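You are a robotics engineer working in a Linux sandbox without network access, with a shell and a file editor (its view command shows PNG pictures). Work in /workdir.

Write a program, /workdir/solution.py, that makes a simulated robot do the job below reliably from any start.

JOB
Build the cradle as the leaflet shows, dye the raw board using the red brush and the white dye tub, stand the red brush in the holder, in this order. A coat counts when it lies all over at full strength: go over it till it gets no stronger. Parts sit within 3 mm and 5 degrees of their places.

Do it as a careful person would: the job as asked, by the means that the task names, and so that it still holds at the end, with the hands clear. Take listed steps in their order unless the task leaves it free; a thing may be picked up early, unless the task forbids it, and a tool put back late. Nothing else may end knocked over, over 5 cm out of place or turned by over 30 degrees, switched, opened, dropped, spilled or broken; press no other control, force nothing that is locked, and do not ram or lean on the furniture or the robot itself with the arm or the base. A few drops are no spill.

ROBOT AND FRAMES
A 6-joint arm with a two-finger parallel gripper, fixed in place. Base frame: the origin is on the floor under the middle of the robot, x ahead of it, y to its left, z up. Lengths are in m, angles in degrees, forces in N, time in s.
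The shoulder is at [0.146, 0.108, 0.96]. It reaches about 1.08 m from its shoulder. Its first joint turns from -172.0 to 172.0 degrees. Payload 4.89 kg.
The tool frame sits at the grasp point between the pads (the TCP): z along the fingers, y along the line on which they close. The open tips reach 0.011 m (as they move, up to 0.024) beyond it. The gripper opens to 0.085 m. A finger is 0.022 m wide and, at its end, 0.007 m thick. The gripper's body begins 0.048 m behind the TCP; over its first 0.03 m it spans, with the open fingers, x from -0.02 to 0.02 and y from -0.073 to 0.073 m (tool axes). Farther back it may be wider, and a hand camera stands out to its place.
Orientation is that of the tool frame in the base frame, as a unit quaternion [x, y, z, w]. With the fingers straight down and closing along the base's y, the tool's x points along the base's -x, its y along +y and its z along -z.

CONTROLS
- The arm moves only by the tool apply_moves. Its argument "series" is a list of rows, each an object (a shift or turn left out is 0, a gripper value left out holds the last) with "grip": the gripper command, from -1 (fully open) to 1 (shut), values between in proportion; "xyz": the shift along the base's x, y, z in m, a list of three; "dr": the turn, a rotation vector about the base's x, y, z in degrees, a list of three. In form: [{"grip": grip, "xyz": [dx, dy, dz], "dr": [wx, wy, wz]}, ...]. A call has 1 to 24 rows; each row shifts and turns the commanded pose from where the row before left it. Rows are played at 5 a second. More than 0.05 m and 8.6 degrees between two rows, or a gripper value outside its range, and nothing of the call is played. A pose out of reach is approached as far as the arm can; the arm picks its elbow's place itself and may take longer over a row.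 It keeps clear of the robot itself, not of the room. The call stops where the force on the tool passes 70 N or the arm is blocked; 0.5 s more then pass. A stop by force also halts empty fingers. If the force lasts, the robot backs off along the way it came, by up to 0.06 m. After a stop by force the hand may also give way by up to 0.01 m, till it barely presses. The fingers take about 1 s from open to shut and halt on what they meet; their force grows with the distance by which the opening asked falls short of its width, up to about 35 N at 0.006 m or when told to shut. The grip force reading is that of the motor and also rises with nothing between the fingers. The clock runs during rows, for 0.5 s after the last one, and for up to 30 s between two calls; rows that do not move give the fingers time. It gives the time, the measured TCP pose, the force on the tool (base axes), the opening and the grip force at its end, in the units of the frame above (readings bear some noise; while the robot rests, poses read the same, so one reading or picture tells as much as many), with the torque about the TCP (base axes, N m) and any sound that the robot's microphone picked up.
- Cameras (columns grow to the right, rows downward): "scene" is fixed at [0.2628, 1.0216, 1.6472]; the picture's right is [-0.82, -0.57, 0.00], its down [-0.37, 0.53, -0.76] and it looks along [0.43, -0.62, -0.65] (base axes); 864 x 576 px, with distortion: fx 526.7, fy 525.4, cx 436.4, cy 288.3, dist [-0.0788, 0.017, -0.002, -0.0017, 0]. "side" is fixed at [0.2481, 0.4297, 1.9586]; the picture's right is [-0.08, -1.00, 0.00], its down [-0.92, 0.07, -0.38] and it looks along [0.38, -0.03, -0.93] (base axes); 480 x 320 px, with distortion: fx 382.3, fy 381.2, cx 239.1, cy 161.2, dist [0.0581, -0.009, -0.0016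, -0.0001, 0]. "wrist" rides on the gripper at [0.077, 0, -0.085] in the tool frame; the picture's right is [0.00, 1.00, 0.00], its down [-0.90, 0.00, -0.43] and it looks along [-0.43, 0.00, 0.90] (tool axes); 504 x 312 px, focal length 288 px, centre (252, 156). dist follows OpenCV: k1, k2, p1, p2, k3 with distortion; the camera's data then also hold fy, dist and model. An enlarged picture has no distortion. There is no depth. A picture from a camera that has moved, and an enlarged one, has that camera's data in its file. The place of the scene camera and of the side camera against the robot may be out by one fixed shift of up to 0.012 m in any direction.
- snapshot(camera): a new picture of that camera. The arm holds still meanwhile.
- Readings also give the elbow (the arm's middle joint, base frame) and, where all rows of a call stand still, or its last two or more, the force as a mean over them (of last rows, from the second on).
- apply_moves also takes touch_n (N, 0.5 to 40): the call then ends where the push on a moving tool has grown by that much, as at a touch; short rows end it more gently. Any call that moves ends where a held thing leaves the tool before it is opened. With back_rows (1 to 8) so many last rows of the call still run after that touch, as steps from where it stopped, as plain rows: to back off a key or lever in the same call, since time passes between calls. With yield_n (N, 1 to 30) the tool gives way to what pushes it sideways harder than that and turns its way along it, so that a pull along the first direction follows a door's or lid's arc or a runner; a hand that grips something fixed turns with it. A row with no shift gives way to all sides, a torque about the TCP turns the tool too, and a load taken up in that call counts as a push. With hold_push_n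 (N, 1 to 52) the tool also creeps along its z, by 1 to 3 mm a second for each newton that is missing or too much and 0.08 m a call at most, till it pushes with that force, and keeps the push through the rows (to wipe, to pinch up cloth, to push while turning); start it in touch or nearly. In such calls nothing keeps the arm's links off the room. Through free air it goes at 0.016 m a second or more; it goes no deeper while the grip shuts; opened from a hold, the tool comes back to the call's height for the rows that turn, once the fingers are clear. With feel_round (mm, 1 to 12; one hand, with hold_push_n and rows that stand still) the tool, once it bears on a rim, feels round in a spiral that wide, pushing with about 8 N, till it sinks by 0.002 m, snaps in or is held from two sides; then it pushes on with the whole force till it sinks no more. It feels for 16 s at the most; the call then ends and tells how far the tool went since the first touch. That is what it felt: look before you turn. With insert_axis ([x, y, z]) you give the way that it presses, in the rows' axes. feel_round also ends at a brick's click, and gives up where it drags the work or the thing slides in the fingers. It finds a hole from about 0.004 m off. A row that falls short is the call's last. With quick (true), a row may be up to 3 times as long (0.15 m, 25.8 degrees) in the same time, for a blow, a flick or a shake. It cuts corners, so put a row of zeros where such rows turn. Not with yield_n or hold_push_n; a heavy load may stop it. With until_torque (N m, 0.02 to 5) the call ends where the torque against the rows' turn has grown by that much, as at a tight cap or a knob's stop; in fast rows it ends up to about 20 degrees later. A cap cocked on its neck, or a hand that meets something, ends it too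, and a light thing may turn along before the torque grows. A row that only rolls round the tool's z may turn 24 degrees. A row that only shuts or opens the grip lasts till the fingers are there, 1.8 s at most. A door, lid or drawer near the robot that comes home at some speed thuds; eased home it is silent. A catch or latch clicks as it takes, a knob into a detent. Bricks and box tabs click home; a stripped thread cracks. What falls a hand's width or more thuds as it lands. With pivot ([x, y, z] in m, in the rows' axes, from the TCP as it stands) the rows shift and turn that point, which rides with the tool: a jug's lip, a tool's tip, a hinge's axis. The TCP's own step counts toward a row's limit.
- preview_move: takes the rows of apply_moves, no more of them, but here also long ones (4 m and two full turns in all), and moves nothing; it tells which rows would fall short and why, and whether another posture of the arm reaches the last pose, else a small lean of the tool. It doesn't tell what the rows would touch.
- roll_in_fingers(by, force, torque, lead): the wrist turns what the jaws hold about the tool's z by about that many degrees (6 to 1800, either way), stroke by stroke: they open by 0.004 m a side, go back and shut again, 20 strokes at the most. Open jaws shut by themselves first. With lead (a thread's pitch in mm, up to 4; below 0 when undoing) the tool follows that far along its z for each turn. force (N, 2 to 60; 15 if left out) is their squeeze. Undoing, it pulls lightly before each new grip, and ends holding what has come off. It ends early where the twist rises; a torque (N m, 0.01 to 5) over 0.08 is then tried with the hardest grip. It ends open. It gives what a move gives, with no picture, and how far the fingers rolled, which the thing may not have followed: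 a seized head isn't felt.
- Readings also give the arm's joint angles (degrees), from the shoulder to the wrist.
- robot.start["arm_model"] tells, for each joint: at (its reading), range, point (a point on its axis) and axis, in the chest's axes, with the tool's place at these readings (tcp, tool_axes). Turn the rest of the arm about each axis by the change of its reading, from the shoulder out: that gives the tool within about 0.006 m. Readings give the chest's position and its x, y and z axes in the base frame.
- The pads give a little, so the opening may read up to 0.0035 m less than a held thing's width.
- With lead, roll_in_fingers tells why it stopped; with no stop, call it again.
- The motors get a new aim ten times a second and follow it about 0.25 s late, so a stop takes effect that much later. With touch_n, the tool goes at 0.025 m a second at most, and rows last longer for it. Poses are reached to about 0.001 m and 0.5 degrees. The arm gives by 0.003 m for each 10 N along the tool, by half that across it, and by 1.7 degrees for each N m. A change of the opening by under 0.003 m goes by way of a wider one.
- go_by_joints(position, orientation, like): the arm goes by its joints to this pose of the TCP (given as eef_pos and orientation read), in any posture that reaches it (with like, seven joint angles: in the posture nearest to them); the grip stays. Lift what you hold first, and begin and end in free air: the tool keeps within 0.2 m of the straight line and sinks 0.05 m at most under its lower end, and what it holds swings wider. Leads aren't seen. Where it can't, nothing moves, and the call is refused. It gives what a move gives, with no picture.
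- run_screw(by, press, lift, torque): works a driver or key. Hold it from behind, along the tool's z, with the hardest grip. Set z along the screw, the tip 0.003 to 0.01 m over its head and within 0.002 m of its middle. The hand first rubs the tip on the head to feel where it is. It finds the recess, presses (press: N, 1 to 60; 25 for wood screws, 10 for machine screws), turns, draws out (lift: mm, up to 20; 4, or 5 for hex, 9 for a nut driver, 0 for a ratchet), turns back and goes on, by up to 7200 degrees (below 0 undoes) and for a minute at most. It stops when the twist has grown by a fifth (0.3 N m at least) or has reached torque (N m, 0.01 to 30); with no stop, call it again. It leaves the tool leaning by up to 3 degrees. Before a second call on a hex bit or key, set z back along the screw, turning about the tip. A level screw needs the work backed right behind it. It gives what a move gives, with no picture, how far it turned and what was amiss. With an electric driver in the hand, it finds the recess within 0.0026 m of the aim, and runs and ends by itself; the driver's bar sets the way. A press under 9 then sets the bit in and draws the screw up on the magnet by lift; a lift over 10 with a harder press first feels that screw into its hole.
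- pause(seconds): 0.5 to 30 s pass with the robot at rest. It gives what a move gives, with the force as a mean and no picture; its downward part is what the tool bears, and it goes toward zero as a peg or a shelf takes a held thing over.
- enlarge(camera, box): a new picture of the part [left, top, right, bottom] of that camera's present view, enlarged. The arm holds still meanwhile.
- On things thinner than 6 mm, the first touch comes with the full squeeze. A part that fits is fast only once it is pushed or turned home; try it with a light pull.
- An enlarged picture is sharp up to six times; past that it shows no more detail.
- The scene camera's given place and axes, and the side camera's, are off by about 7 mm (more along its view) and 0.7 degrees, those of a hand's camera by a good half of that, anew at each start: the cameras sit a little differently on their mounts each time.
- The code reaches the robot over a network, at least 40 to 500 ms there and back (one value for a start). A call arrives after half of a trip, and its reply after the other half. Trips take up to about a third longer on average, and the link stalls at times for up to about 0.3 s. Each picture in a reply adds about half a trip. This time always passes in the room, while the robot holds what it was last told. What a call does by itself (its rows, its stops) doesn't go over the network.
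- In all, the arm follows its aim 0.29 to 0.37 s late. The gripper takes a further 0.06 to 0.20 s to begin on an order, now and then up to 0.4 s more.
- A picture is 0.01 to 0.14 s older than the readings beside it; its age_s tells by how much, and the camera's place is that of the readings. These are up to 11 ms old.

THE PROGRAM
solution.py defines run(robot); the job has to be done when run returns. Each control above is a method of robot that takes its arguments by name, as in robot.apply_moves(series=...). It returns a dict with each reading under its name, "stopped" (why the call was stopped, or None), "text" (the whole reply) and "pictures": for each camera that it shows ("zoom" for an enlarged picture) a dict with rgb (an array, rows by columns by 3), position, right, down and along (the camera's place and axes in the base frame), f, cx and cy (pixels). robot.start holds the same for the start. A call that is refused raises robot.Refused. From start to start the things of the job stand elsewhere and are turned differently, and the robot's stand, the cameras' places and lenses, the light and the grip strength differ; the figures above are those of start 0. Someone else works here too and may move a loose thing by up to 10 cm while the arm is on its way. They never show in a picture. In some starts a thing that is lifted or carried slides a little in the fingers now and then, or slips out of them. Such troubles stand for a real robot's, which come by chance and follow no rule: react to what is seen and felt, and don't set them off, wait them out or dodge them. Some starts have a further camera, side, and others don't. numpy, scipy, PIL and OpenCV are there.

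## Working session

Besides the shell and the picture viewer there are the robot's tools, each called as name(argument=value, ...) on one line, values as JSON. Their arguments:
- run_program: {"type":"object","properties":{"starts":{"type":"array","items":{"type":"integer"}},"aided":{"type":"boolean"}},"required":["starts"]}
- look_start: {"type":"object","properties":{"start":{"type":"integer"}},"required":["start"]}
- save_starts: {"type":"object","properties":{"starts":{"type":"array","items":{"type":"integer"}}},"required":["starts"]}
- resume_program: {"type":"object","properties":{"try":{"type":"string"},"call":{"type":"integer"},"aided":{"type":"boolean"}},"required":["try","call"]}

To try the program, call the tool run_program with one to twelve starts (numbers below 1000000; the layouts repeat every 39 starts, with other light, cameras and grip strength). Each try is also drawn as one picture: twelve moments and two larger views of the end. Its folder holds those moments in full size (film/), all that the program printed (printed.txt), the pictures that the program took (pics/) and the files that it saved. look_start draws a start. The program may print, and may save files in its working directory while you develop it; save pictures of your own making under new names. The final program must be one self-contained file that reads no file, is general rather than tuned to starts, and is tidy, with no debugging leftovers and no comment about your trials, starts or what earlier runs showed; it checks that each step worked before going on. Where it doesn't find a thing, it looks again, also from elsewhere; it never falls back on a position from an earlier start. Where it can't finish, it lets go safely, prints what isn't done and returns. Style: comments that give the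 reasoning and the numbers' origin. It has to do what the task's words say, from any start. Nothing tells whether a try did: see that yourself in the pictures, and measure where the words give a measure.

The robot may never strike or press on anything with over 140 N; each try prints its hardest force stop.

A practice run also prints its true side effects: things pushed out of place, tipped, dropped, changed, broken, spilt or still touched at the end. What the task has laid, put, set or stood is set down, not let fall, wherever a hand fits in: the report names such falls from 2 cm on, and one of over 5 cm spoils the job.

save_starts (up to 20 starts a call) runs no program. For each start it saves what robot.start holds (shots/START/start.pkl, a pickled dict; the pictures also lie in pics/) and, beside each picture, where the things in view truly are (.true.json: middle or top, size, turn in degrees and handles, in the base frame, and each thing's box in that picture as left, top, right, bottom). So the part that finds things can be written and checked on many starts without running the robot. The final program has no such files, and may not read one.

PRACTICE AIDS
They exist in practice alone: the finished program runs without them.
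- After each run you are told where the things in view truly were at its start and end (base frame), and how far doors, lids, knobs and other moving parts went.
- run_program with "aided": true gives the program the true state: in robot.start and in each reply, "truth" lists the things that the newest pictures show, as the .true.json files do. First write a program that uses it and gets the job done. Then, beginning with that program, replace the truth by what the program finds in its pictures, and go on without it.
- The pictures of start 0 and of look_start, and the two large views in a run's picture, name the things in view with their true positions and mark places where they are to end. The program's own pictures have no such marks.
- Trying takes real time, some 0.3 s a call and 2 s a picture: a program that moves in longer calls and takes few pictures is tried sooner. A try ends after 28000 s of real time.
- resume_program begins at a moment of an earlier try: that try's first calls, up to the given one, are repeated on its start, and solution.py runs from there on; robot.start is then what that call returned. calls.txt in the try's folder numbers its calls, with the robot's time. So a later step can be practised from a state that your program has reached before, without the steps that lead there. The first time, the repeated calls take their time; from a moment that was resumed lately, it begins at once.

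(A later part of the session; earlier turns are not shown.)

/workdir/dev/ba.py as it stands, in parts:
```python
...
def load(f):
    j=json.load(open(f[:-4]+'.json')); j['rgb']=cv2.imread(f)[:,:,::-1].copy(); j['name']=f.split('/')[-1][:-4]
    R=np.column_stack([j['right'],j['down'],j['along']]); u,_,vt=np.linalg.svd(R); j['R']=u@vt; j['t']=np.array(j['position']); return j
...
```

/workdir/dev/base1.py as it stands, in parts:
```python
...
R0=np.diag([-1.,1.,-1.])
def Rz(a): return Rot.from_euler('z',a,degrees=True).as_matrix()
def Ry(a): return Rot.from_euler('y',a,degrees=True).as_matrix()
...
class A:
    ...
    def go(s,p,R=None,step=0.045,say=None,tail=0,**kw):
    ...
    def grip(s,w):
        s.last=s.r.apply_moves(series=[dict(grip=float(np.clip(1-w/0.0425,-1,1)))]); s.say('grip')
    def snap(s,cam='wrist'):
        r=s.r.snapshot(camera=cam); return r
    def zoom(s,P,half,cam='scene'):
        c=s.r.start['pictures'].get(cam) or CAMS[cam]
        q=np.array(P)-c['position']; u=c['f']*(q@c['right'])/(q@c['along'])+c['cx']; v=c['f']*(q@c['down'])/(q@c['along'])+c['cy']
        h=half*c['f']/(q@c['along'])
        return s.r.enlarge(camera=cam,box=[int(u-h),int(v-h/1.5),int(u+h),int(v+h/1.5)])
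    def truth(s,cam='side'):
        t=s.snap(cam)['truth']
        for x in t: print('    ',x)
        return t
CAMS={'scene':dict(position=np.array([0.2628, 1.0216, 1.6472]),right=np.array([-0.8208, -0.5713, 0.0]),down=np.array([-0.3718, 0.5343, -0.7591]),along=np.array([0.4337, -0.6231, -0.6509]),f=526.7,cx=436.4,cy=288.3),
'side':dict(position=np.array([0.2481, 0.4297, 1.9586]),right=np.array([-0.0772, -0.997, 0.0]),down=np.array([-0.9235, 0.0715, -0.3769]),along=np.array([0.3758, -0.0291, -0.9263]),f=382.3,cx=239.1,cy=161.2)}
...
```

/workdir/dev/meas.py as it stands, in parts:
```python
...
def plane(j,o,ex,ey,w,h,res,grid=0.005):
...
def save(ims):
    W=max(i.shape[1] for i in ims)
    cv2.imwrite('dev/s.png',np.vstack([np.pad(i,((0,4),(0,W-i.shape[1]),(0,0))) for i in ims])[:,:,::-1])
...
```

View /workdir/dev/s.png

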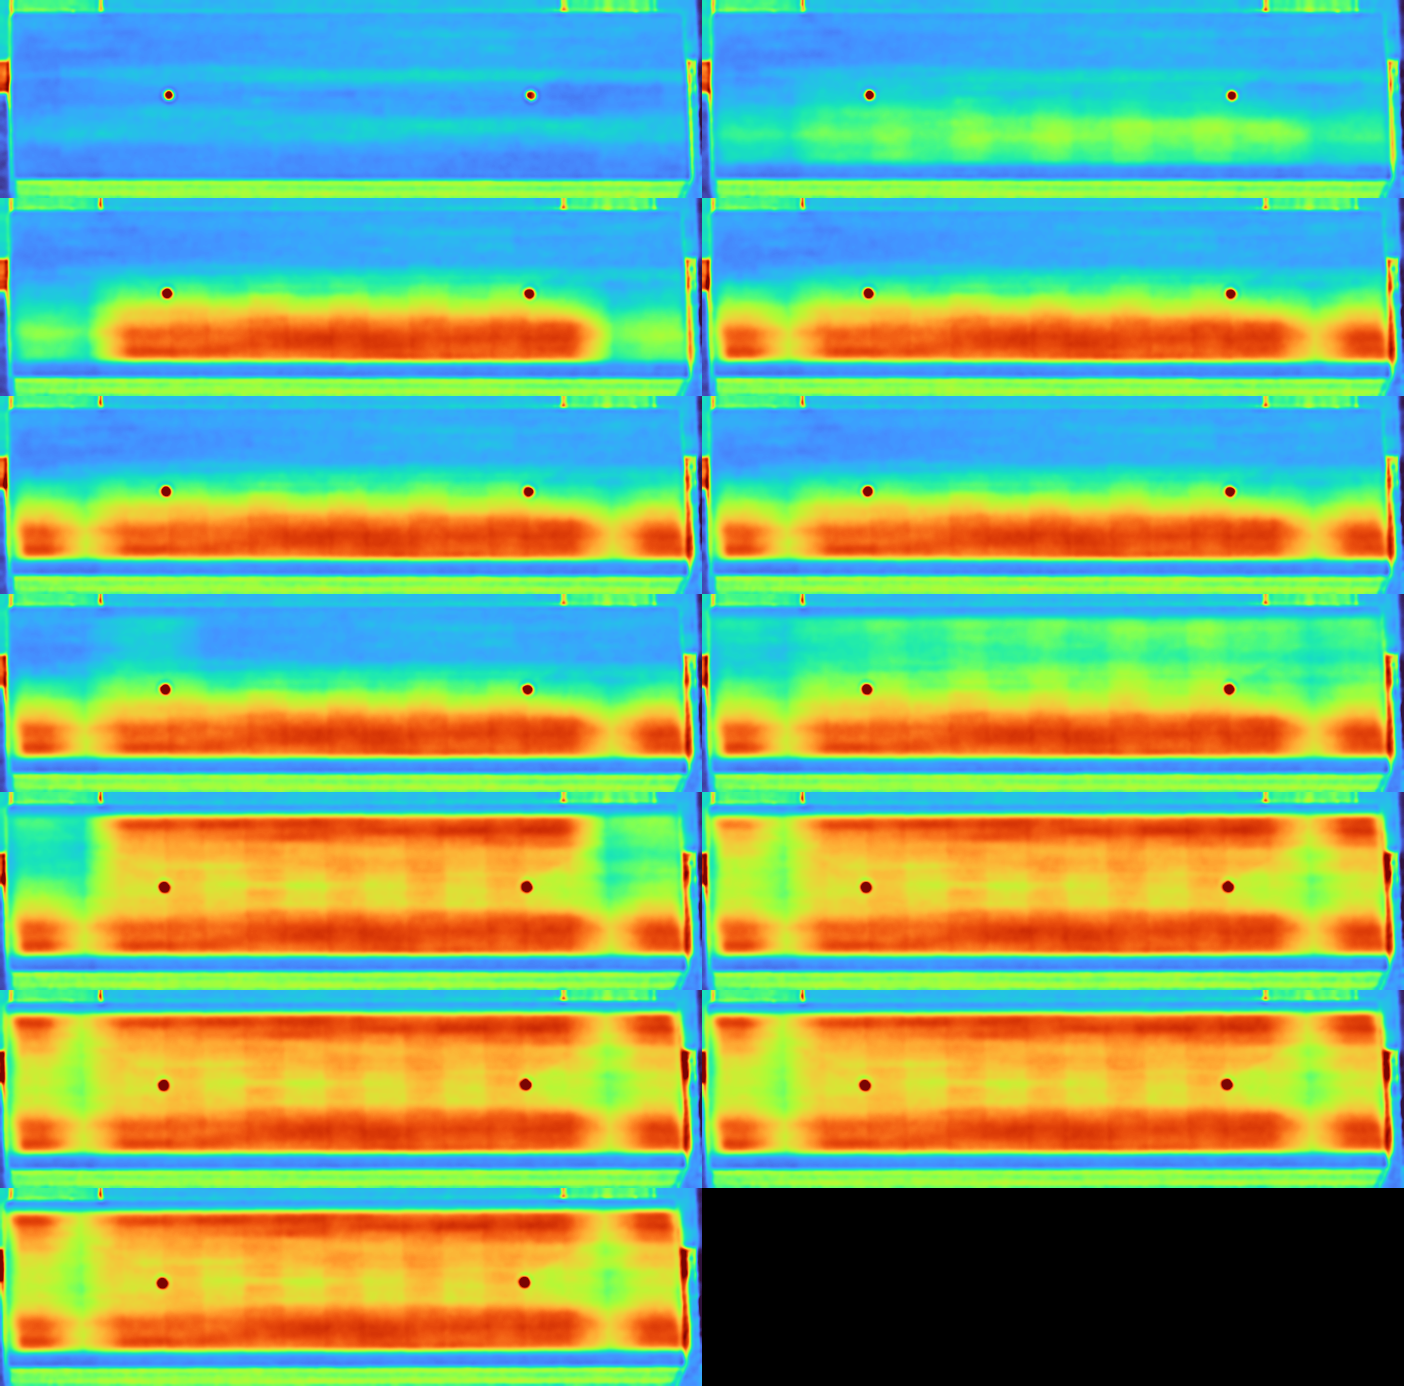

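```bash
cd /workdir; tail -4 runs/009_start0/calls.txt; cat dev/base1.py > solution.py; cat >> solution.py <<'EOF'
def run(robot):
    a=A(robot); a.Rc=R0
    PL=np.array([0.7545,0.292])
    ZB=1.012
    def dip():
        a.go([a.c[0],a.c[1],1.03]); a.go([0.777,0.097,1.03]); a.go([0.777,0.097,0.955],step=0.02,tail=3); a.go([0.777,0.097,1.03],step=0.02)
    def pic():
        a.go([a.c[0],a.c[1],1.03]); a.go([0.777,0.097,1.03],tail=1); a.zoom([PL[0],0.25,0.87],0.17,'side')
    def stroke(x,y0,y1,step,d=0.0015,n=1):
        a.go([x,y0,1.03]); a.go([x,y0,ZB-d],step=0.01)
        for i in range(n):
            a.go([x,y1,ZB-d],step=step,say='stroke'); y0,y1=y1,y0
    pic()
    for k in range(4):
        dip()
        stroke(PL[0],0.395,0.19,0.01)
        pic()
    dip()
    stroke(PL[0]+0.008,0.395,0.19,0.01,n=4); pic()
    dip()
    stroke(PL[0]-0.008,0.395,0.19,0.01,n=4); pic()
    dip()
    stroke(PL[0],0.215,0.195,0.002,n=6); pic()
    dip()
    stroke(PL[0]-0.026,0.395,0.19,0.01,n=4,d=0.001); pic()
    # side face
    dip()
    x=PL[0]-0.028-0.013
    a.go([x-0.01,0.24,1.03]); a.go([x-0.01,0.24,ZB-0.014],step=0.01)
    a.go([x+0.002,0.24,ZB-0.014],step=0.001,touch_n=1.0,say='side')
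    for i in range(3):
        a.go([x,0.33,ZB-0.014],step=0.01,say='s'); a.go([x,0.24,ZB-0.014],step=0.01,say='s')
    a.go([x-0.005,0.24,ZB-0.014]); pic()
    a.zoom([*PL,0.87],0.14)
    a.truth()
EOF
cat > dev/coat.py <<'EOF'
import sys,glob,cv2,numpy as np
f0=sorted(glob.glob('runs/009_start0/pics/*zoom.png'))[-14]
fs=sorted(glob.glob(sys.argv[1]+'/pics/*zoom.png'))[-int(sys.argv[2]):-1]
src=np.float32([[20,136],[333,115],[341,186],[24,208]])
dst=np.float32([[0,0],[224,0],[224,56],[0,56]])*3+15
H=cv2.getPerspectiveTransform(src,dst)
out=[]
def rat(f):
    im=cv2.warpPerspective(cv2.imread(f).astype(np.float32),H,(224*3+30,56*3+50),flags=cv2.INTER_LINEAR)
    return cv2.GaussianBlur(im[:,:,0],(0,0),1.5)/cv2.GaussianBlur(im[:,:,2],(0,0),1.5)
r0=rat(f0)
for f in fs:
    r=rat(f)/r0
    print(f[-12:], 'mid',np.round(r[15+3*28,15+3*np.array([6,16,24,36,70,112,160,190,198,210,216])],2),'across',np.round(r[15+3*np.arange(2,56,4),15+3*112],2))
    out.append(cv2.applyColorMap(np.clip((1.05-r)/0.6*255,0,255).astype(np.uint8),cv2.COLORMAP_TURBO))
if len(out)%2: out.append(out[0]*0)
cv2.imwrite('dev/s.png',np.vstack([np.hstack(out[i:i+2]) for i in range(0,len(out),2)]))
EOF
```

```text
196 286.4 s apply_moves
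197 286.5 s enlarge
198 286.6 s enlarge
199 286.8 s snapshot
```

resume_program(try="009_start0", call=196, aided=true)

```text
start 0: the program ran to its end; ended at 523 s after 116 calls; force stops 0; side effects: np brush is still touched; picture: runs/010_start0/film.png
truly, at the start (base frame, m): notched bearer middle [0.573, 0.597, 0.812], turned 92.0 degrees; short nail bar middle [0.613, 0.009, 0.818], turned 0.0 degrees; notched bearer middle [0.67, 0.578, 0.812], turned -86.0 degrees; short nail bar middle [0.667, 0.042, 0.818], turned 1.0 degrees; raw board middle [0.615, 0.274, 0.808], turned -95.0 degrees; red brush middle [0.778, -0.015, 0.886], turned -90.0 degrees; white dye tub middle [0.777, 0.097, 0.828], turned -91.0 degrees; holder top [0.778, -0.015, 0.804], turned -90.0 degrees
truly, at the end (base frame, m): notched bearer middle [0.713, 0.29, 0.821], turned 90.0 degrees; short nail bar middle [0.755, 0.386, 0.838], turned -90.0 degrees; notched bearer middle [0.797, 0.29, 0.821], turned -90.0 degrees; short nail bar middle [0.754, 0.195, 0.838], turned -90.0 degrees; raw board middle [0.756, 0.291, 0.864], turned -90.0 degrees; red brush middle [0.776, 0.094, 0.972], turned -90.0 degrees; white dye tub middle [0.777, 0.097, 0.828], turned -91.0 degrees; holder top [0.778, -0.015, 0.804], turned -90.0 degrees; dyed maple slat middle [0.91, -0.095, 0.828], turned -90.0 degrees; small pigeonhole drawer middle [1.09, 0.298, 0.857], turned -1.0 degrees
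0115] F [-0.3, -2.4, 3.5] [-0.2, 0.05, -0.03] w 0.0117 35.4 t 454.1 
stroke [0.7285, 0.1861, 1.0115] F [0.4, 1.0, 1.7] [0.19, -0.07, -0.01] w 0.0117 34.9 t 472.2 
stroke [0.73, 0.3911, 1.0116] F [-0.7, -0.5, 2.8] [-0.15, -0.05, 0.02] w 0.0117 34.4 t 477.1 
stroke [0.7281, 0.1844, 1.0113] F [-0.1, 1.7, 3.8] [0.26, 0.02, 0.0] w 0.0117 34.7 t 482.0 
stroke [0.7285, 0.3905, 1.0113] F [-1.1, -1.9, 4.3] [-0.22, -0.04, 0.0] w 0.0117 34.6 t 487.0 
side [0.7149, 0.2354, 0.9972] F [-0.8, 0.6, -0.8] [-0.05, 0.01, 0.0] w 0.0117 34.3 t 502.4 
s [0.7136, 0.3256, 0.998] F [0.1, 0.5, -0.5] [-0.01, 0.02, 0.0] w 0.0117 34.9 t 505.2 
s [0.713, 0.2345, 0.9985] F [-0.6, 0.7, 0.0] [0.0, 0.0, -0.01] w 0.0117 34.6 t 507.9 
s [0.7129, 0.3255, 0.9976] F [0.3, 1.1, -0.3] [-0.01, -0.02, -0.01] w 0.0117 34.8 t 510.6 
s [0.7136, 0.2349, 0.997] F [0.8, -0.2, 0.0] [0.03, -0.01, 0.02] w 0.0117 34.9 t 513.3 
s [0.7139, 0.3248, 0.9978] F [-1.2, -0.1, -0.1] [-0.02, 0.01, 0.01] w 0.0117 34.2 t 516.1 
s [0.712, 0.2357, 0.9982] F [0.7, 0.1, -0.5] [-0.01, -0.02, 0.0] w 0.0117 35.1 t 518.8 
     {'name': 'notched bearer', 'centre': [0.713, 0.29, 0.821], 'size': [0.25, 0.024, 0.024], 'yaw': 90.0, 'tilt': 0, 'foot_top_z': [0.809, 0.833]}
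     {'name': 'short nail bar', 'centre': [0.755, 0.386, 0.838], 'size': [0.03, 0.136, 0.036], 'yaw': -90.0, 'tilt': 0, 'foot_top_z': [0.82, 0.856]}
     {'name': 'notched bearer', 'centre': [0.797, 0.29, 0.821], 'size': [0.25, 0.024, 0.024], 'yaw': -90.0, 'tilt': 0, 'foot_top_z': [0.809, 0.833]}
     {'name': 'short nail bar', 'centre': [0.754, 0.195, 0.838], 'size': [0.03, 0.136, 0.036], 'yaw': -90.0, 'tilt': 0, 'foot_top_z': [0.82, 0.856]}
     {'name': 'raw board', 'centre': [0.756, 0.291, 0.864], 'size': [0.224, 0.056, 0.017], 'yaw': -90.0, 'tilt': 0, 'foot_top_z': [0.856, 0.873]}
     {'name': 'red brush', 'centre': [0.776, 0.094, 0.972], 'size': [0.012, 0.028, 0.165], 'yaw': -90.0, 'tilt': 0, 'foot_top_z': [0.889, 1.054]}
     {'name': 'white dye tub', 'centre': [0.777, 0.097, 0.828], 'size': [0.088, 0.086, 0.056], 'yaw': -91.0, 'tilt': 0, 'foot_top_z': [0.8, 0.856]}
     {'name': 'holder', 'top': [0.778, -0.015, 0.804], 'size': [0.017, 0.033], 'yaw': -90.0}
     {'name': 'dyed maple slat', 'centre': [0.91, -0.095, 0.828], 'size': [0.54, 0.08, 0.012], 'yaw': -90.0, 'tilt': 0, 'foot_top_z': [0.822, 0.834]}
     {'name': 'small pigeonhole drawer', 'centre': [1.09, 0.298, 0.857], 'size': [0.16, 0.2, 0.053], 'yaw': -1.0, 'tilt': 0, 'foot_top_z': [0.831, 0.884]}
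```

```bash
cd /workdir; d=$(ls -d runs/* | tail -1); echo $d; python3 dev/coat.py $d 11; cp $(ls $d/pics/*zoom.png | tail -1) dev/s2.png
```

```text
runs/010_start0
236_zoom.png mid [0.75 0.77 0.79 0.72 0.73 0.67 0.68 0.75 0.82 0.74 0.74] across [0.86 0.57 0.59 0.66 0.66 0.68 0.68 0.68 0.68 0.6  0.57 0.57 0.9  0.98]
247_zoom.png mid [0.74 0.77 0.8  0.71 0.73 0.68 0.68 0.75 0.82 0.74 0.74] across [0.86 0.57 0.6  0.67 0.66 0.69 0.68 0.68 0.67 0.6  0.57 0.58 0.91 0.99]
258_zoom.png mid [0.74 0.77 0.8  0.71 0.72 0.67 0.69 0.75 0.82 0.74 0.74] across [0.85 0.57 0.6  0.66 0.66 0.69 0.68 0.68 0.67 0.6  0.57 0.58 0.91 0.98]
269_zoom.png mid [0.74 0.77 0.81 0.72 0.73 0.68 0.69 0.74 0.82 0.74 0.74] across [0.85 0.57 0.6  0.67 0.66 0.69 0.68 0.67 0.67 0.6  0.56 0.57 0.91 0.98]
280_zoom.png mid [0.74 0.76 0.81 0.71 0.73 0.68 0.7  0.74 0.81 0.74 0.74] across [0.85 0.57 0.6  0.67 0.65 0.69 0.68 0.68 0.67 0.6  0.57 0.57 0.91 0.98]
295_zoom.png mid [0.75 0.77 0.81 0.72 0.72 0.66 0.7  0.75 0.82 0.75 0.74] across [0.83 0.57 0.6  0.67 0.67 0.58 0.57 0.7  0.67 0.6  0.57 0.57 0.92 0.97]
309_zoom.png mid [0.74 0.76 0.81 0.72 0.73 0.67 0.7  0.75 0.81 0.74 0.75] across [0.83 0.57 0.6  0.66 0.67 0.57 0.61 0.69 0.67 0.6  0.57 0.57 0.92 0.97]
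325_zoom.png mid [0.74 0.76 0.81 0.71 0.72 0.67 0.7  0.75 0.81 0.75 0.75] across [0.83 0.57 0.6  0.67 0.67 0.58 0.59 0.69 0.67 0.6  0.57 0.57 0.92 0.97]
340_zoom.png mid [0.74 0.76 0.81 0.72 0.72 0.66 0.7  0.74 0.82 0.75 0.75] across [0.84 0.57 0.6  0.67 0.66 0.58 0.56 0.69 0.67 0.6  0.57 0.58 0.92 0.97]
358_zoom.png mid [0.75 0.77 0.81 0.71 0.71 0.68 0.69 0.74 0.82 0.75 0.73] across [0.63 0.57 0.62 0.67 0.64 0.68 0.63 0.71 0.63 0.59 0.58 0.59 1.   0.77]
```

View /workdir/dev/s.png

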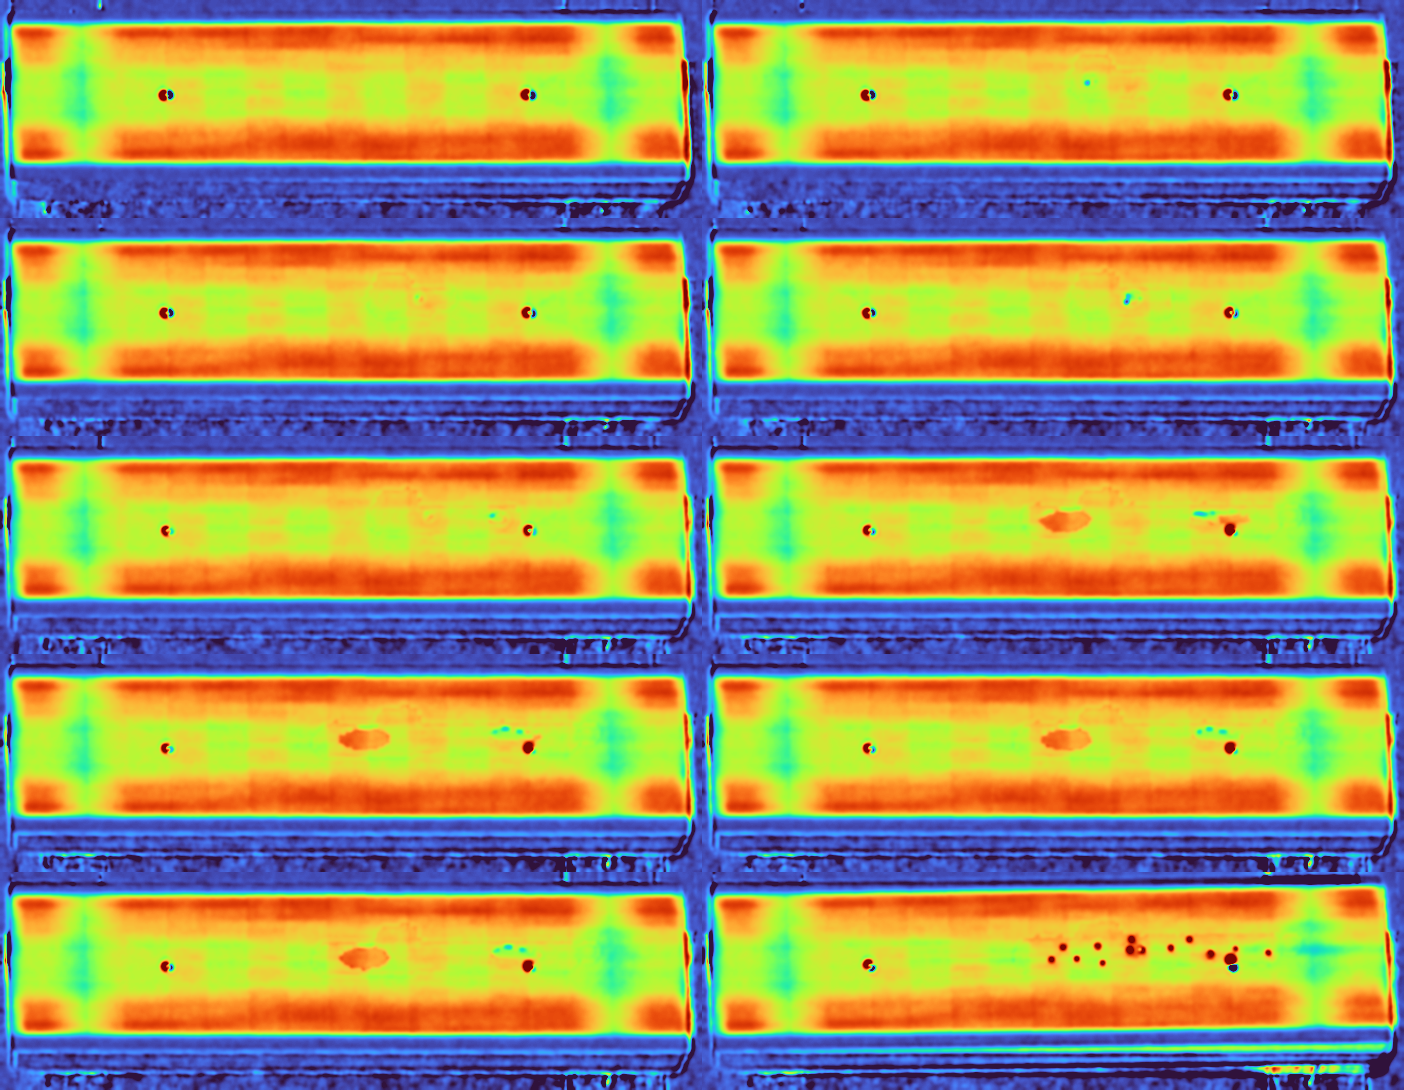

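View /workdir/dev/s2.png

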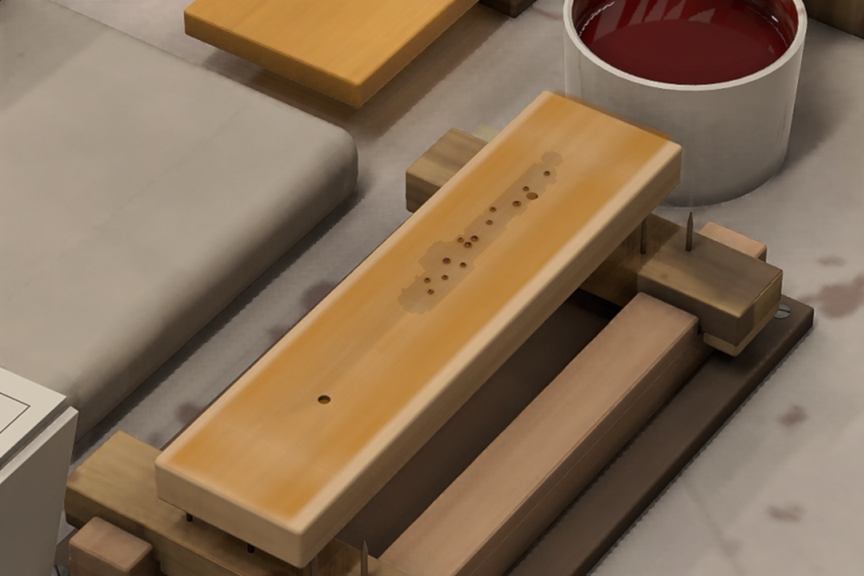

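```bash
cd /workdir; cat dev/base1.py > solution.py; cat >> solution.py <<'EOF'
def run(robot):
    a=A(robot); a.Rc=R0
    PL=np.array([0.7545,0.290])
    a.go([0.778,-0.015,1.03],R0); a.grip(0.04)
    a.go([0.778,-0.015,0.945],step=0.02,say='down'); a.grip(0)
    a.go([0.778,-0.015,1.03],step=0.01,say='up',tail=2)
    ZB=1.012
    def dip(z=0.955,wait=5):
        a.go([a.c[0],a.c[1],1.03]); a.go([0.777,0.097,1.03]); a.go([0.777,0.097,z],step=0.02,tail=3); a.go([0.777,0.097,1.0],step=0.02); robot.pause(seconds=wait); a.go([0.777,0.097,1.03])
    def pic():
        a.go([a.c[0],a.c[1],1.03]); a.go([0.777,0.097,1.03],tail=1); a.zoom([PL[0],0.25,0.87],0.17,'side')
    def stroke(x,y0,y1,step,d=0.0015,n=1,wait=0):
        a.go([x,y0,1.03]); a.go([x,y0,ZB-d],step=0.01)
        if wait: robot.pause(seconds=wait)
        for i in range(n):
            a.go([x,y1,ZB-d],step=step,say='stroke'); y0,y1=y1,y0
    pic()
    dip()
    stroke(PL[0],0.29,0.29,0.01,n=0,wait=3); pic()
    stroke(PL[0],0.286,0.294,0.004,n=2); pic()
    stroke(PL[0],0.286,0.294,0.004,n=6); pic()
    stroke(PL[0],0.286,0.294,0.004,n=10); pic()
    stroke(PL[0]-0.025,0.346,0.354,0.004,n=10); pic()
    stroke(PL[0],0.185,0.193,0.004,n=10); pic()
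    stroke(PL[0],0.22,0.26,0.01,n=4,d=-0.003); pic()
    stroke(PL[0],0.22,0.26,0.01,n=4,d=-0.001); pic()
    stroke(PL[0],0.19,0.395,0.02,n=2); pic()
    stroke(PL[0],0.19,0.395,0.02,n=2); pic()
    stroke(PL[0],0.19,0.395,0.02,n=4); pic()
    a.zoom([*PL,0.87],0.14)
    a.truth()
EOF
```

```text
(no output)
```

resume_program(try="007_start0", call=89, aided=true)

```text
start 0: the program ran to its end; ended at 300 s after 126 calls; force stops 0; side effects: np brush is still touched; picture: runs/011_start0/film.png
truly, at the start (base frame, m): notched bearer middle [0.573, 0.597, 0.812], turned 92.0 degrees; short nail bar middle [0.613, 0.009, 0.818], turned 0.0 degrees; notched bearer middle [0.67, 0.578, 0.812], turned -86.0 degrees; short nail bar middle [0.667, 0.042, 0.818], turned 1.0 degrees; raw board middle [0.615, 0.274, 0.808], turned -95.0 degrees; red brush middle [0.778, -0.015, 0.886], turned -90.0 degrees; white dye tub middle [0.777, 0.097, 0.828], turned -91.0 degrees; holder top [0.778, -0.015, 0.804], turned -90.0 degrees
truly, at the end (base frame, m): notched bearer middle [0.713, 0.29, 0.821], turned 90.0 degrees; short nail bar middle [0.755, 0.386, 0.838], turned -90.0 degrees; notched bearer middle [0.797, 0.29, 0.821], turned -90.0 degrees; short nail bar middle [0.754, 0.195, 0.838], turned -90.0 degrees; raw board middle [0.754, 0.29, 0.864], turned -90.0 degrees; red brush middle [0.774, 0.097, 0.973], turned -90.0 degrees; white dye tub middle [0.777, 0.097, 0.828], turned -91.0 degrees; holder top [0.778, -0.015, 0.804], turned -90.0 degrees; dyed maple slat middle [0.91, -0.095, 0.828], turned -90.0 degrees; small pigeonhole drawer middle [1.09, 0.298, 0.857], turned -1.0 degrees
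-0.01, 0.02, 0.01] w 0.0118 34.9 t 253.3 
stroke [0.755, 0.2198, 1.0115] F [-0.2, -0.3, -0.2] [0.0, -0.02, -0.01] w 0.0118 35.0 t 255.0 
stroke [0.7552, 0.2609, 1.0123] F [0.0, 0.0, -0.9] [-0.01, 0.02, 0.01] w 0.0118 34.5 t 256.7 
stroke [0.7554, 0.2203, 1.0113] F [-0.4, 0.7, -0.1] [-0.03, -0.04, 0.0] w 0.0118 34.3 t 258.5 
stroke [0.7558, 0.3944, 1.0112] F [0.0, -0.8, 3.1] [-0.23, -0.04, 0.0] w 0.0118 35.1 t 266.5 
stroke [0.7552, 0.1922, 1.0112] F [0.5, 0.0, 0.5] [0.05, -0.02, 0.03] w 0.0118 34.8 t 269.4 
stroke [0.756, 0.3958, 1.0109] F [-0.8, -3.0, 7.6] [-0.44, 0.01, 0.02] w 0.0118 35.0 t 277.4 
stroke [0.7564, 0.1903, 1.011] F [-1.1, 2.0, 5.1] [0.21, 0.0, 0.0] w 0.0118 34.9 t 280.3 
stroke [0.7555, 0.3949, 1.0109] F [-0.1, -1.8, 2.8] [-0.2, -0.03, 0.0] w 0.0118 34.4 t 288.4 
stroke [0.7553, 0.1913, 1.011] F [0.1, 1.5, 2.1] [0.17, -0.01, 0.0] w 0.0118 34.4 t 291.3 
stroke [0.7541, 0.3952, 1.0111] F [0.0, -0.4, -0.4] [0.01, 0.03, -0.02] w 0.0118 34.7 t 294.2 
stroke [0.7551, 0.1925, 1.0108] F [0.8, 1.5, 3.6] [0.21, 0.02, 0.0] w 0.0118 34.8 t 297.2 
     {'name': 'notched bearer', 'centre': [0.713, 0.29, 0.821], 'size': [0.25, 0.024, 0.024], 'yaw': 90.0, 'tilt': 0, 'foot_top_z': [0.809, 0.833]}
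     {'name': 'short nail bar', 'centre': [0.755, 0.386, 0.838], 'size': [0.03, 0.136, 0.036], 'yaw': -90.0, 'tilt': 0, 'foot_top_z': [0.82, 0.856]}
     {'name': 'notched bearer', 'centre': [0.797, 0.29, 0.821], 'size': [0.25, 0.024, 0.024], 'yaw': -90.0, 'tilt': 0, 'foot_top_z': [0.809, 0.833]}
     {'name': 'short nail bar', 'centre': [0.754, 0.195, 0.838], 'size': [0.03, 0.136, 0.036], 'yaw': -90.0, 'tilt': 0, 'foot_top_z': [0.82, 0.856]}
     {'name': 'raw board', 'centre': [0.754, 0.29, 0.864], 'size': [0.224, 0.056, 0.017], 'yaw': -90.0, 'tilt': 0, 'foot_top_z': [0.856, 0.873]}
     {'name': 'red brush', 'centre': [0.774, 0.097, 0.973], 'size': [0.012, 0.028, 0.165], 'yaw': -90.0, 'tilt': 0, 'foot_top_z': [0.891, 1.056]}
     {'name': 'white dye tub', 'centre': [0.777, 0.097, 0.828], 'size': [0.088, 0.086, 0.056], 'yaw': -91.0, 'tilt': 0, 'foot_top_z': [0.8, 0.856]}
     {'name': 'holder', 'top': [0.778, -0.015, 0.804], 'size': [0.017, 0.033], 'yaw': -90.0}
     {'name': 'dyed maple slat', 'centre': [0.91, -0.095, 0.828], 'size': [0.54, 0.08, 0.012], 'yaw': -90.0, 'tilt': 0, 'foot_top_z': [0.822, 0.834]}
     {'name': 'small pigeonhole drawer', 'centre': [1.09, 0.298, 0.857], 'size': [0.16, 0.2, 0.053], 'yaw': -1.0, 'tilt': 0, 'foot_top_z': [0.831, 0.884]}
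```

```bash
cd /workdir; d=$(ls -d runs/* | tail -1); echo $d; python3 dev/coat.py $d 13 >/dev/null; cp $(ls $d/pics/*zoom.png | tail -1) dev/s2.png
```

```text
runs/011_start0
```

View /workdir/dev/s.png

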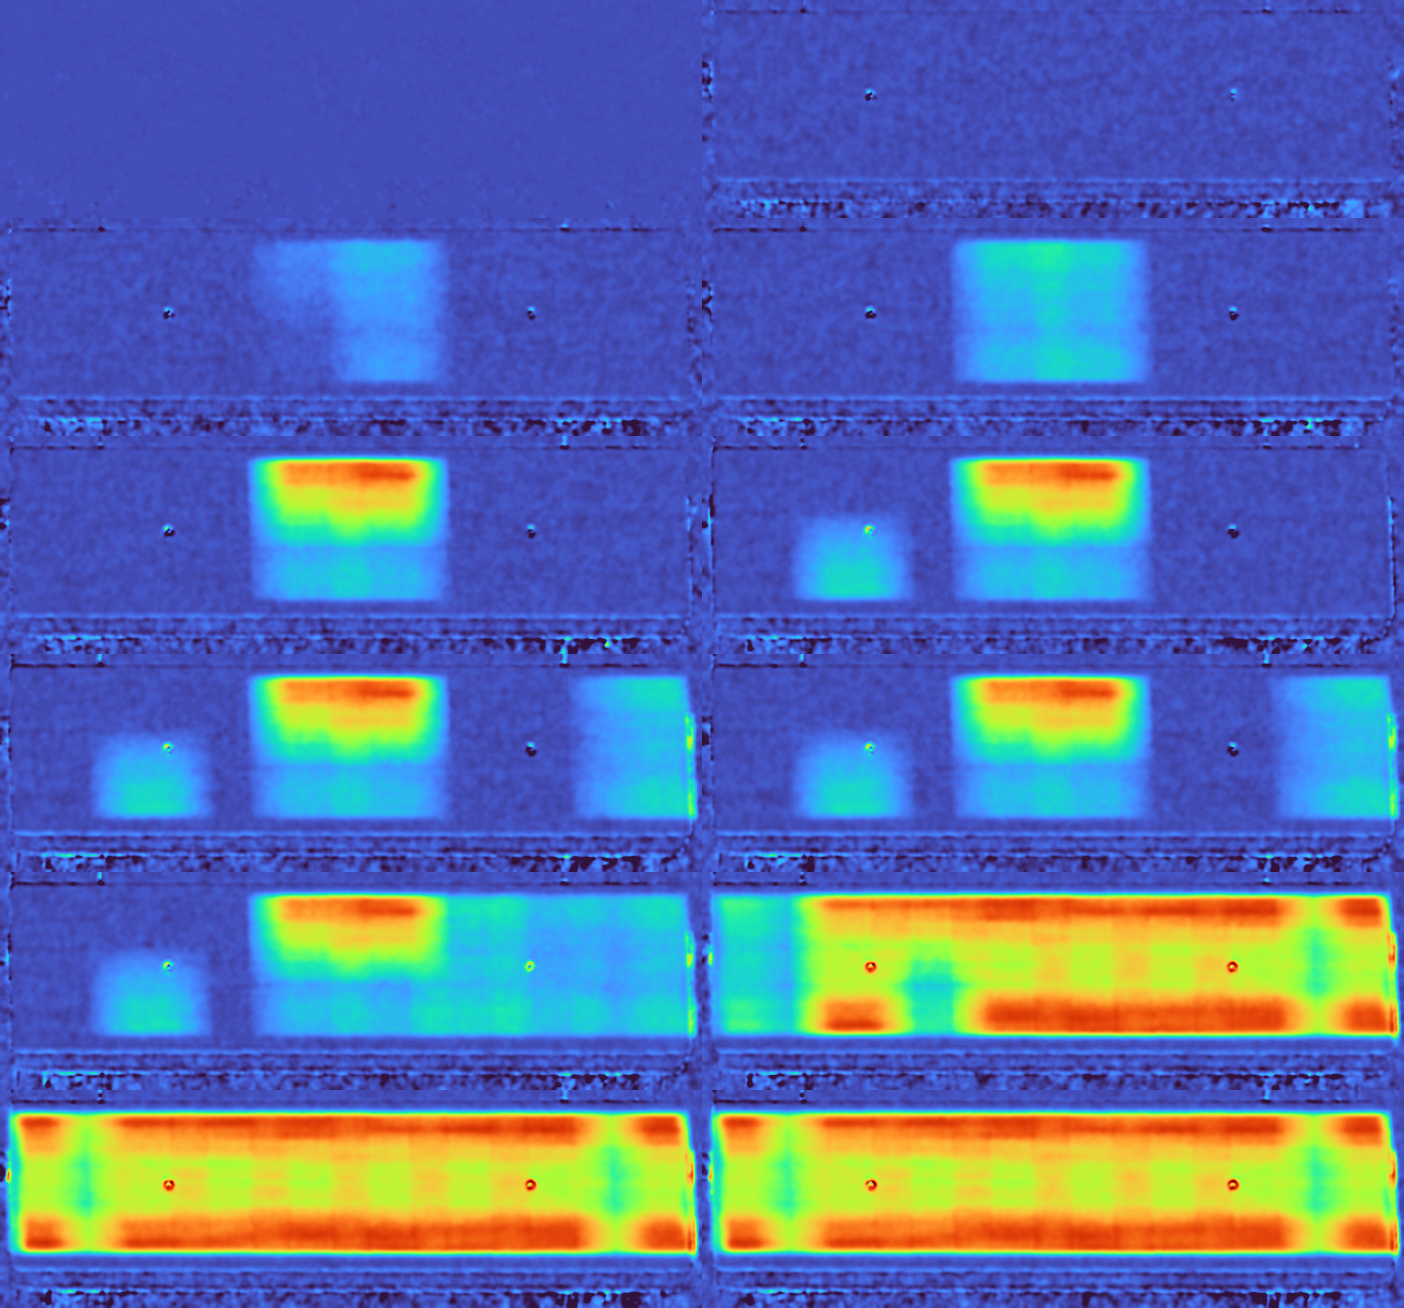

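```bash
cd /workdir; cat dev/base1.py > solution.py; cat >> solution.py <<'EOF'
def run(robot):
    a=A(robot); a.Rc=R0
    c=CAMS['scene']
    P=np.array([0.55,0.35,1.20])
    v=P+[0,0,0.08]-c['position']; az=np.degrees(np.arctan2(v[1],v[0])); el=np.degrees(np.arcsin(-v[2]/np.linalg.norm(v)))
    B=Rz(az)@Ry(el)
    for yaw,ws in ((0,(0.085,0.04,0.012)),(90,(0.04,))):
        R=B@Rz(yaw)@R0
        a.go(P,R,tail=2)
        for w in ws:
            a.grip(w)
            r=a.zoom(P-R[:,2]*0.08,0.2)
            np.save('pose_%d_%d.npy'%(yaw,w*1000),np.r_[a.p,a.R.ravel()])
    a.go([0.55,0.62,1.15],Ry(-20)@R0,tail=2); a.truth('wrist')
    a.go([0.62,0.30,1.0],Rz(90)@Ry(-30)@R0,tail=2); a.snap()
    a.go([0.75,0.25,1.0],Rz(90)@Ry(-30)@R0,tail=2); a.snap()
EOF
```

```text
(no output)
```

run_program(starts=[0], aided=true)

```text
start 0: the program ran to its end; ended at 22 s after 16 calls; force stops 0; side effects: none; picture: runs/012_start0/film.png
truly, at the start (base frame, m): notched bearer middle [0.573, 0.597, 0.812], turned 92.0 degrees; short nail bar middle [0.613, 0.009, 0.818], turned 0.0 degrees; notched bearer middle [0.67, 0.578, 0.812], turned -86.0 degrees; short nail bar middle [0.667, 0.042, 0.818], turned 1.0 degrees; raw board middle [0.615, 0.274, 0.808], turned -95.0 degrees; red brush middle [0.778, -0.015, 0.886], turned -90.0 degrees; white dye tub middle [0.777, 0.097, 0.828], turned -91.0 degrees; holder top [0.778, -0.015, 0.804], turned -90.0 degrees
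truly, at the end (base frame, m): notched bearer middle [0.573, 0.597, 0.812], turned 92.0 degrees; short nail bar middle [0.613, 0.009, 0.818], turned 0.0 degrees; notched bearer middle [0.67, 0.578, 0.812], turned -86.0 degrees; short nail bar middle [0.667, 0.042, 0.818], turned 1.0 degrees; raw board middle [0.615, 0.274, 0.808], turned -95.0 degrees; red brush middle [0.778, -0.015, 0.886], turned -90.0 degrees; white dye tub middle [0.777, 0.097, 0.828], turned -91.0 degrees; holder top [0.778, -0.015, 0.804], turned -90.0 degrees; small pigeonhole drawer middle [1.09, 0.298, 0.857], turned -1.0 degrees; nail cradle leaflet middle [0.781, 0.65, 0.947], turned -90.0 degrees; dyed maple slat middle [0.91, -0.095, 0.828], turned -90.0 degrees; small framed panel middle [1.13, 0.425, 0.892], turned -94.0 degrees; paper-wrapped board middle [1.052, 0.512, 0.815], turned -90.0 degrees
grip [0.5477, 0.3516, 1.1994] F [0.1, -0.7, -0.2] [-0.01, -0.01, -0.02] w 0.0851 0.0 t 4.5 
grip [0.5477, 0.3516, 1.1994] F [-0.3, -0.3, -0.1] [0.0, -0.01, 0.0] w 0.0398 0.1 t 6.4 
grip [0.5477, 0.3516, 1.1994] F [-0.1, 0.2, -0.3] [-0.02, 0.0, -0.05] w 0.0119 0.0 t 8.2 
grip [0.5493, 0.3504, 1.1996] F [-0.2, 0.3, -0.2] [-0.02, -0.01, 0.0] w 0.0403 0.1 t 13.2 
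     {'name': 'notched bearer', 'centre': [0.573, 0.597, 0.812], 'size': [0.25, 0.024, 0.024], 'yaw': 92.0, 'tilt': 0, 'foot_top_z': [0.8, 0.824]}
     {'name': 'short nail bar', 'centre': [0.613, 0.009, 0.818], 'size': [0.03, 0.136, 0.036], 'yaw': 0.0, 'tilt': 0, 'foot_top_z': [0.8, 0.836]}
     {'name': 'notched bearer', 'centre': [0.67, 0.578, 0.812], 'size': [0.25, 0.024, 0.024], 'yaw': -86.0, 'tilt': 0, 'foot_top_z': [0.8, 0.824]}
     {'name': 'short nail bar', 'centre': [0.667, 0.042, 0.818], 'size': [0.03, 0.136, 0.036], 'yaw': 1.0, 'tilt': 0, 'foot_top_z': [0.8, 0.836]}
     {'name': 'raw board', 'centre': [0.615, 0.274, 0.808], 'size': [0.224, 0.056, 0.017], 'yaw': -95.0, 'tilt': 0, 'foot_top_z': [0.8, 0.817]}
     {'name': 'red brush', 'centre': [0.778, -0.015, 0.886], 'size': [0.012, 0.028, 0.165], 'yaw': -90.0, 'tilt': 0, 'foot_top_z': [0.804, 0.969]}
     {'name': 'white dye tub', 'centre': [0.777, 0.097, 0.828], 'size': [0.088, 0.086, 0.056], 'yaw': -91.0, 'tilt': 0, 'foot_top_z': [0.8, 0.856]}
     {'name': 'holder', 'top': [0.778, -0.015, 0.804], 'size': [0.017, 0.033], 'yaw': -90.0}
     {'name': 'nail cradle leaflet', 'centre': [0.781, 0.65, 0.947], 'size': [0.42, 0.121, 0.295], 'yaw': -90.0, 'tilt': 0, 'foot_top_z': [0.8, 1.095]}
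```

```bash
cd /workdir; d=$(ls -d runs/* | tail -1); ls $d $d/pics; cat > dev/m2.py <<EOF
import sys; sys.path.insert(0,'dev')
from meas import *
import meas
meas.m[:]=0
fs=sorted(glob.glob('$d/pics/*zoom.png'))
ims=[]
for f,n,ax in zip(fs,('0_85','0_40','0_12','90_40'),(1,1,1,0)):
    q=np.load(glob.glob('$d/**/pose_'+n+'.npy',recursive=True)[0]); p=q[:3]; R=q[3:].reshape(3,3)
    ims.append(plane(load(f),p-R[:,2]*0.08,R[:,ax],R[:,2],0.11,0.13,0.0003,0.01))
save([np.hstack(ims[:2]),np.hstack(ims[2:])])
EOF
python3 dev/m2.py
```

```text
runs/012_start0:
calls.txt
film
film.png
pics
pose_0_12.npy
pose_0_40.npy
pose_0_85.npy
pose_90_40.npy
printed.txt
solution.py

runs/012_start0/pics:
000_scene.json
000_scene.png
000_side.json
000_side.png
000_wrist.json
000_wrist.png
003_zoom.json
003_zoom.png
006_zoom.json
006_zoom.png
008_zoom.json
008_zoom.png
012_zoom.json
012_zoom.png
014_wrist.json
014_wrist.png
017_wrist.json
017_wrist.png
019_wrist.json
019_wrist.png
```

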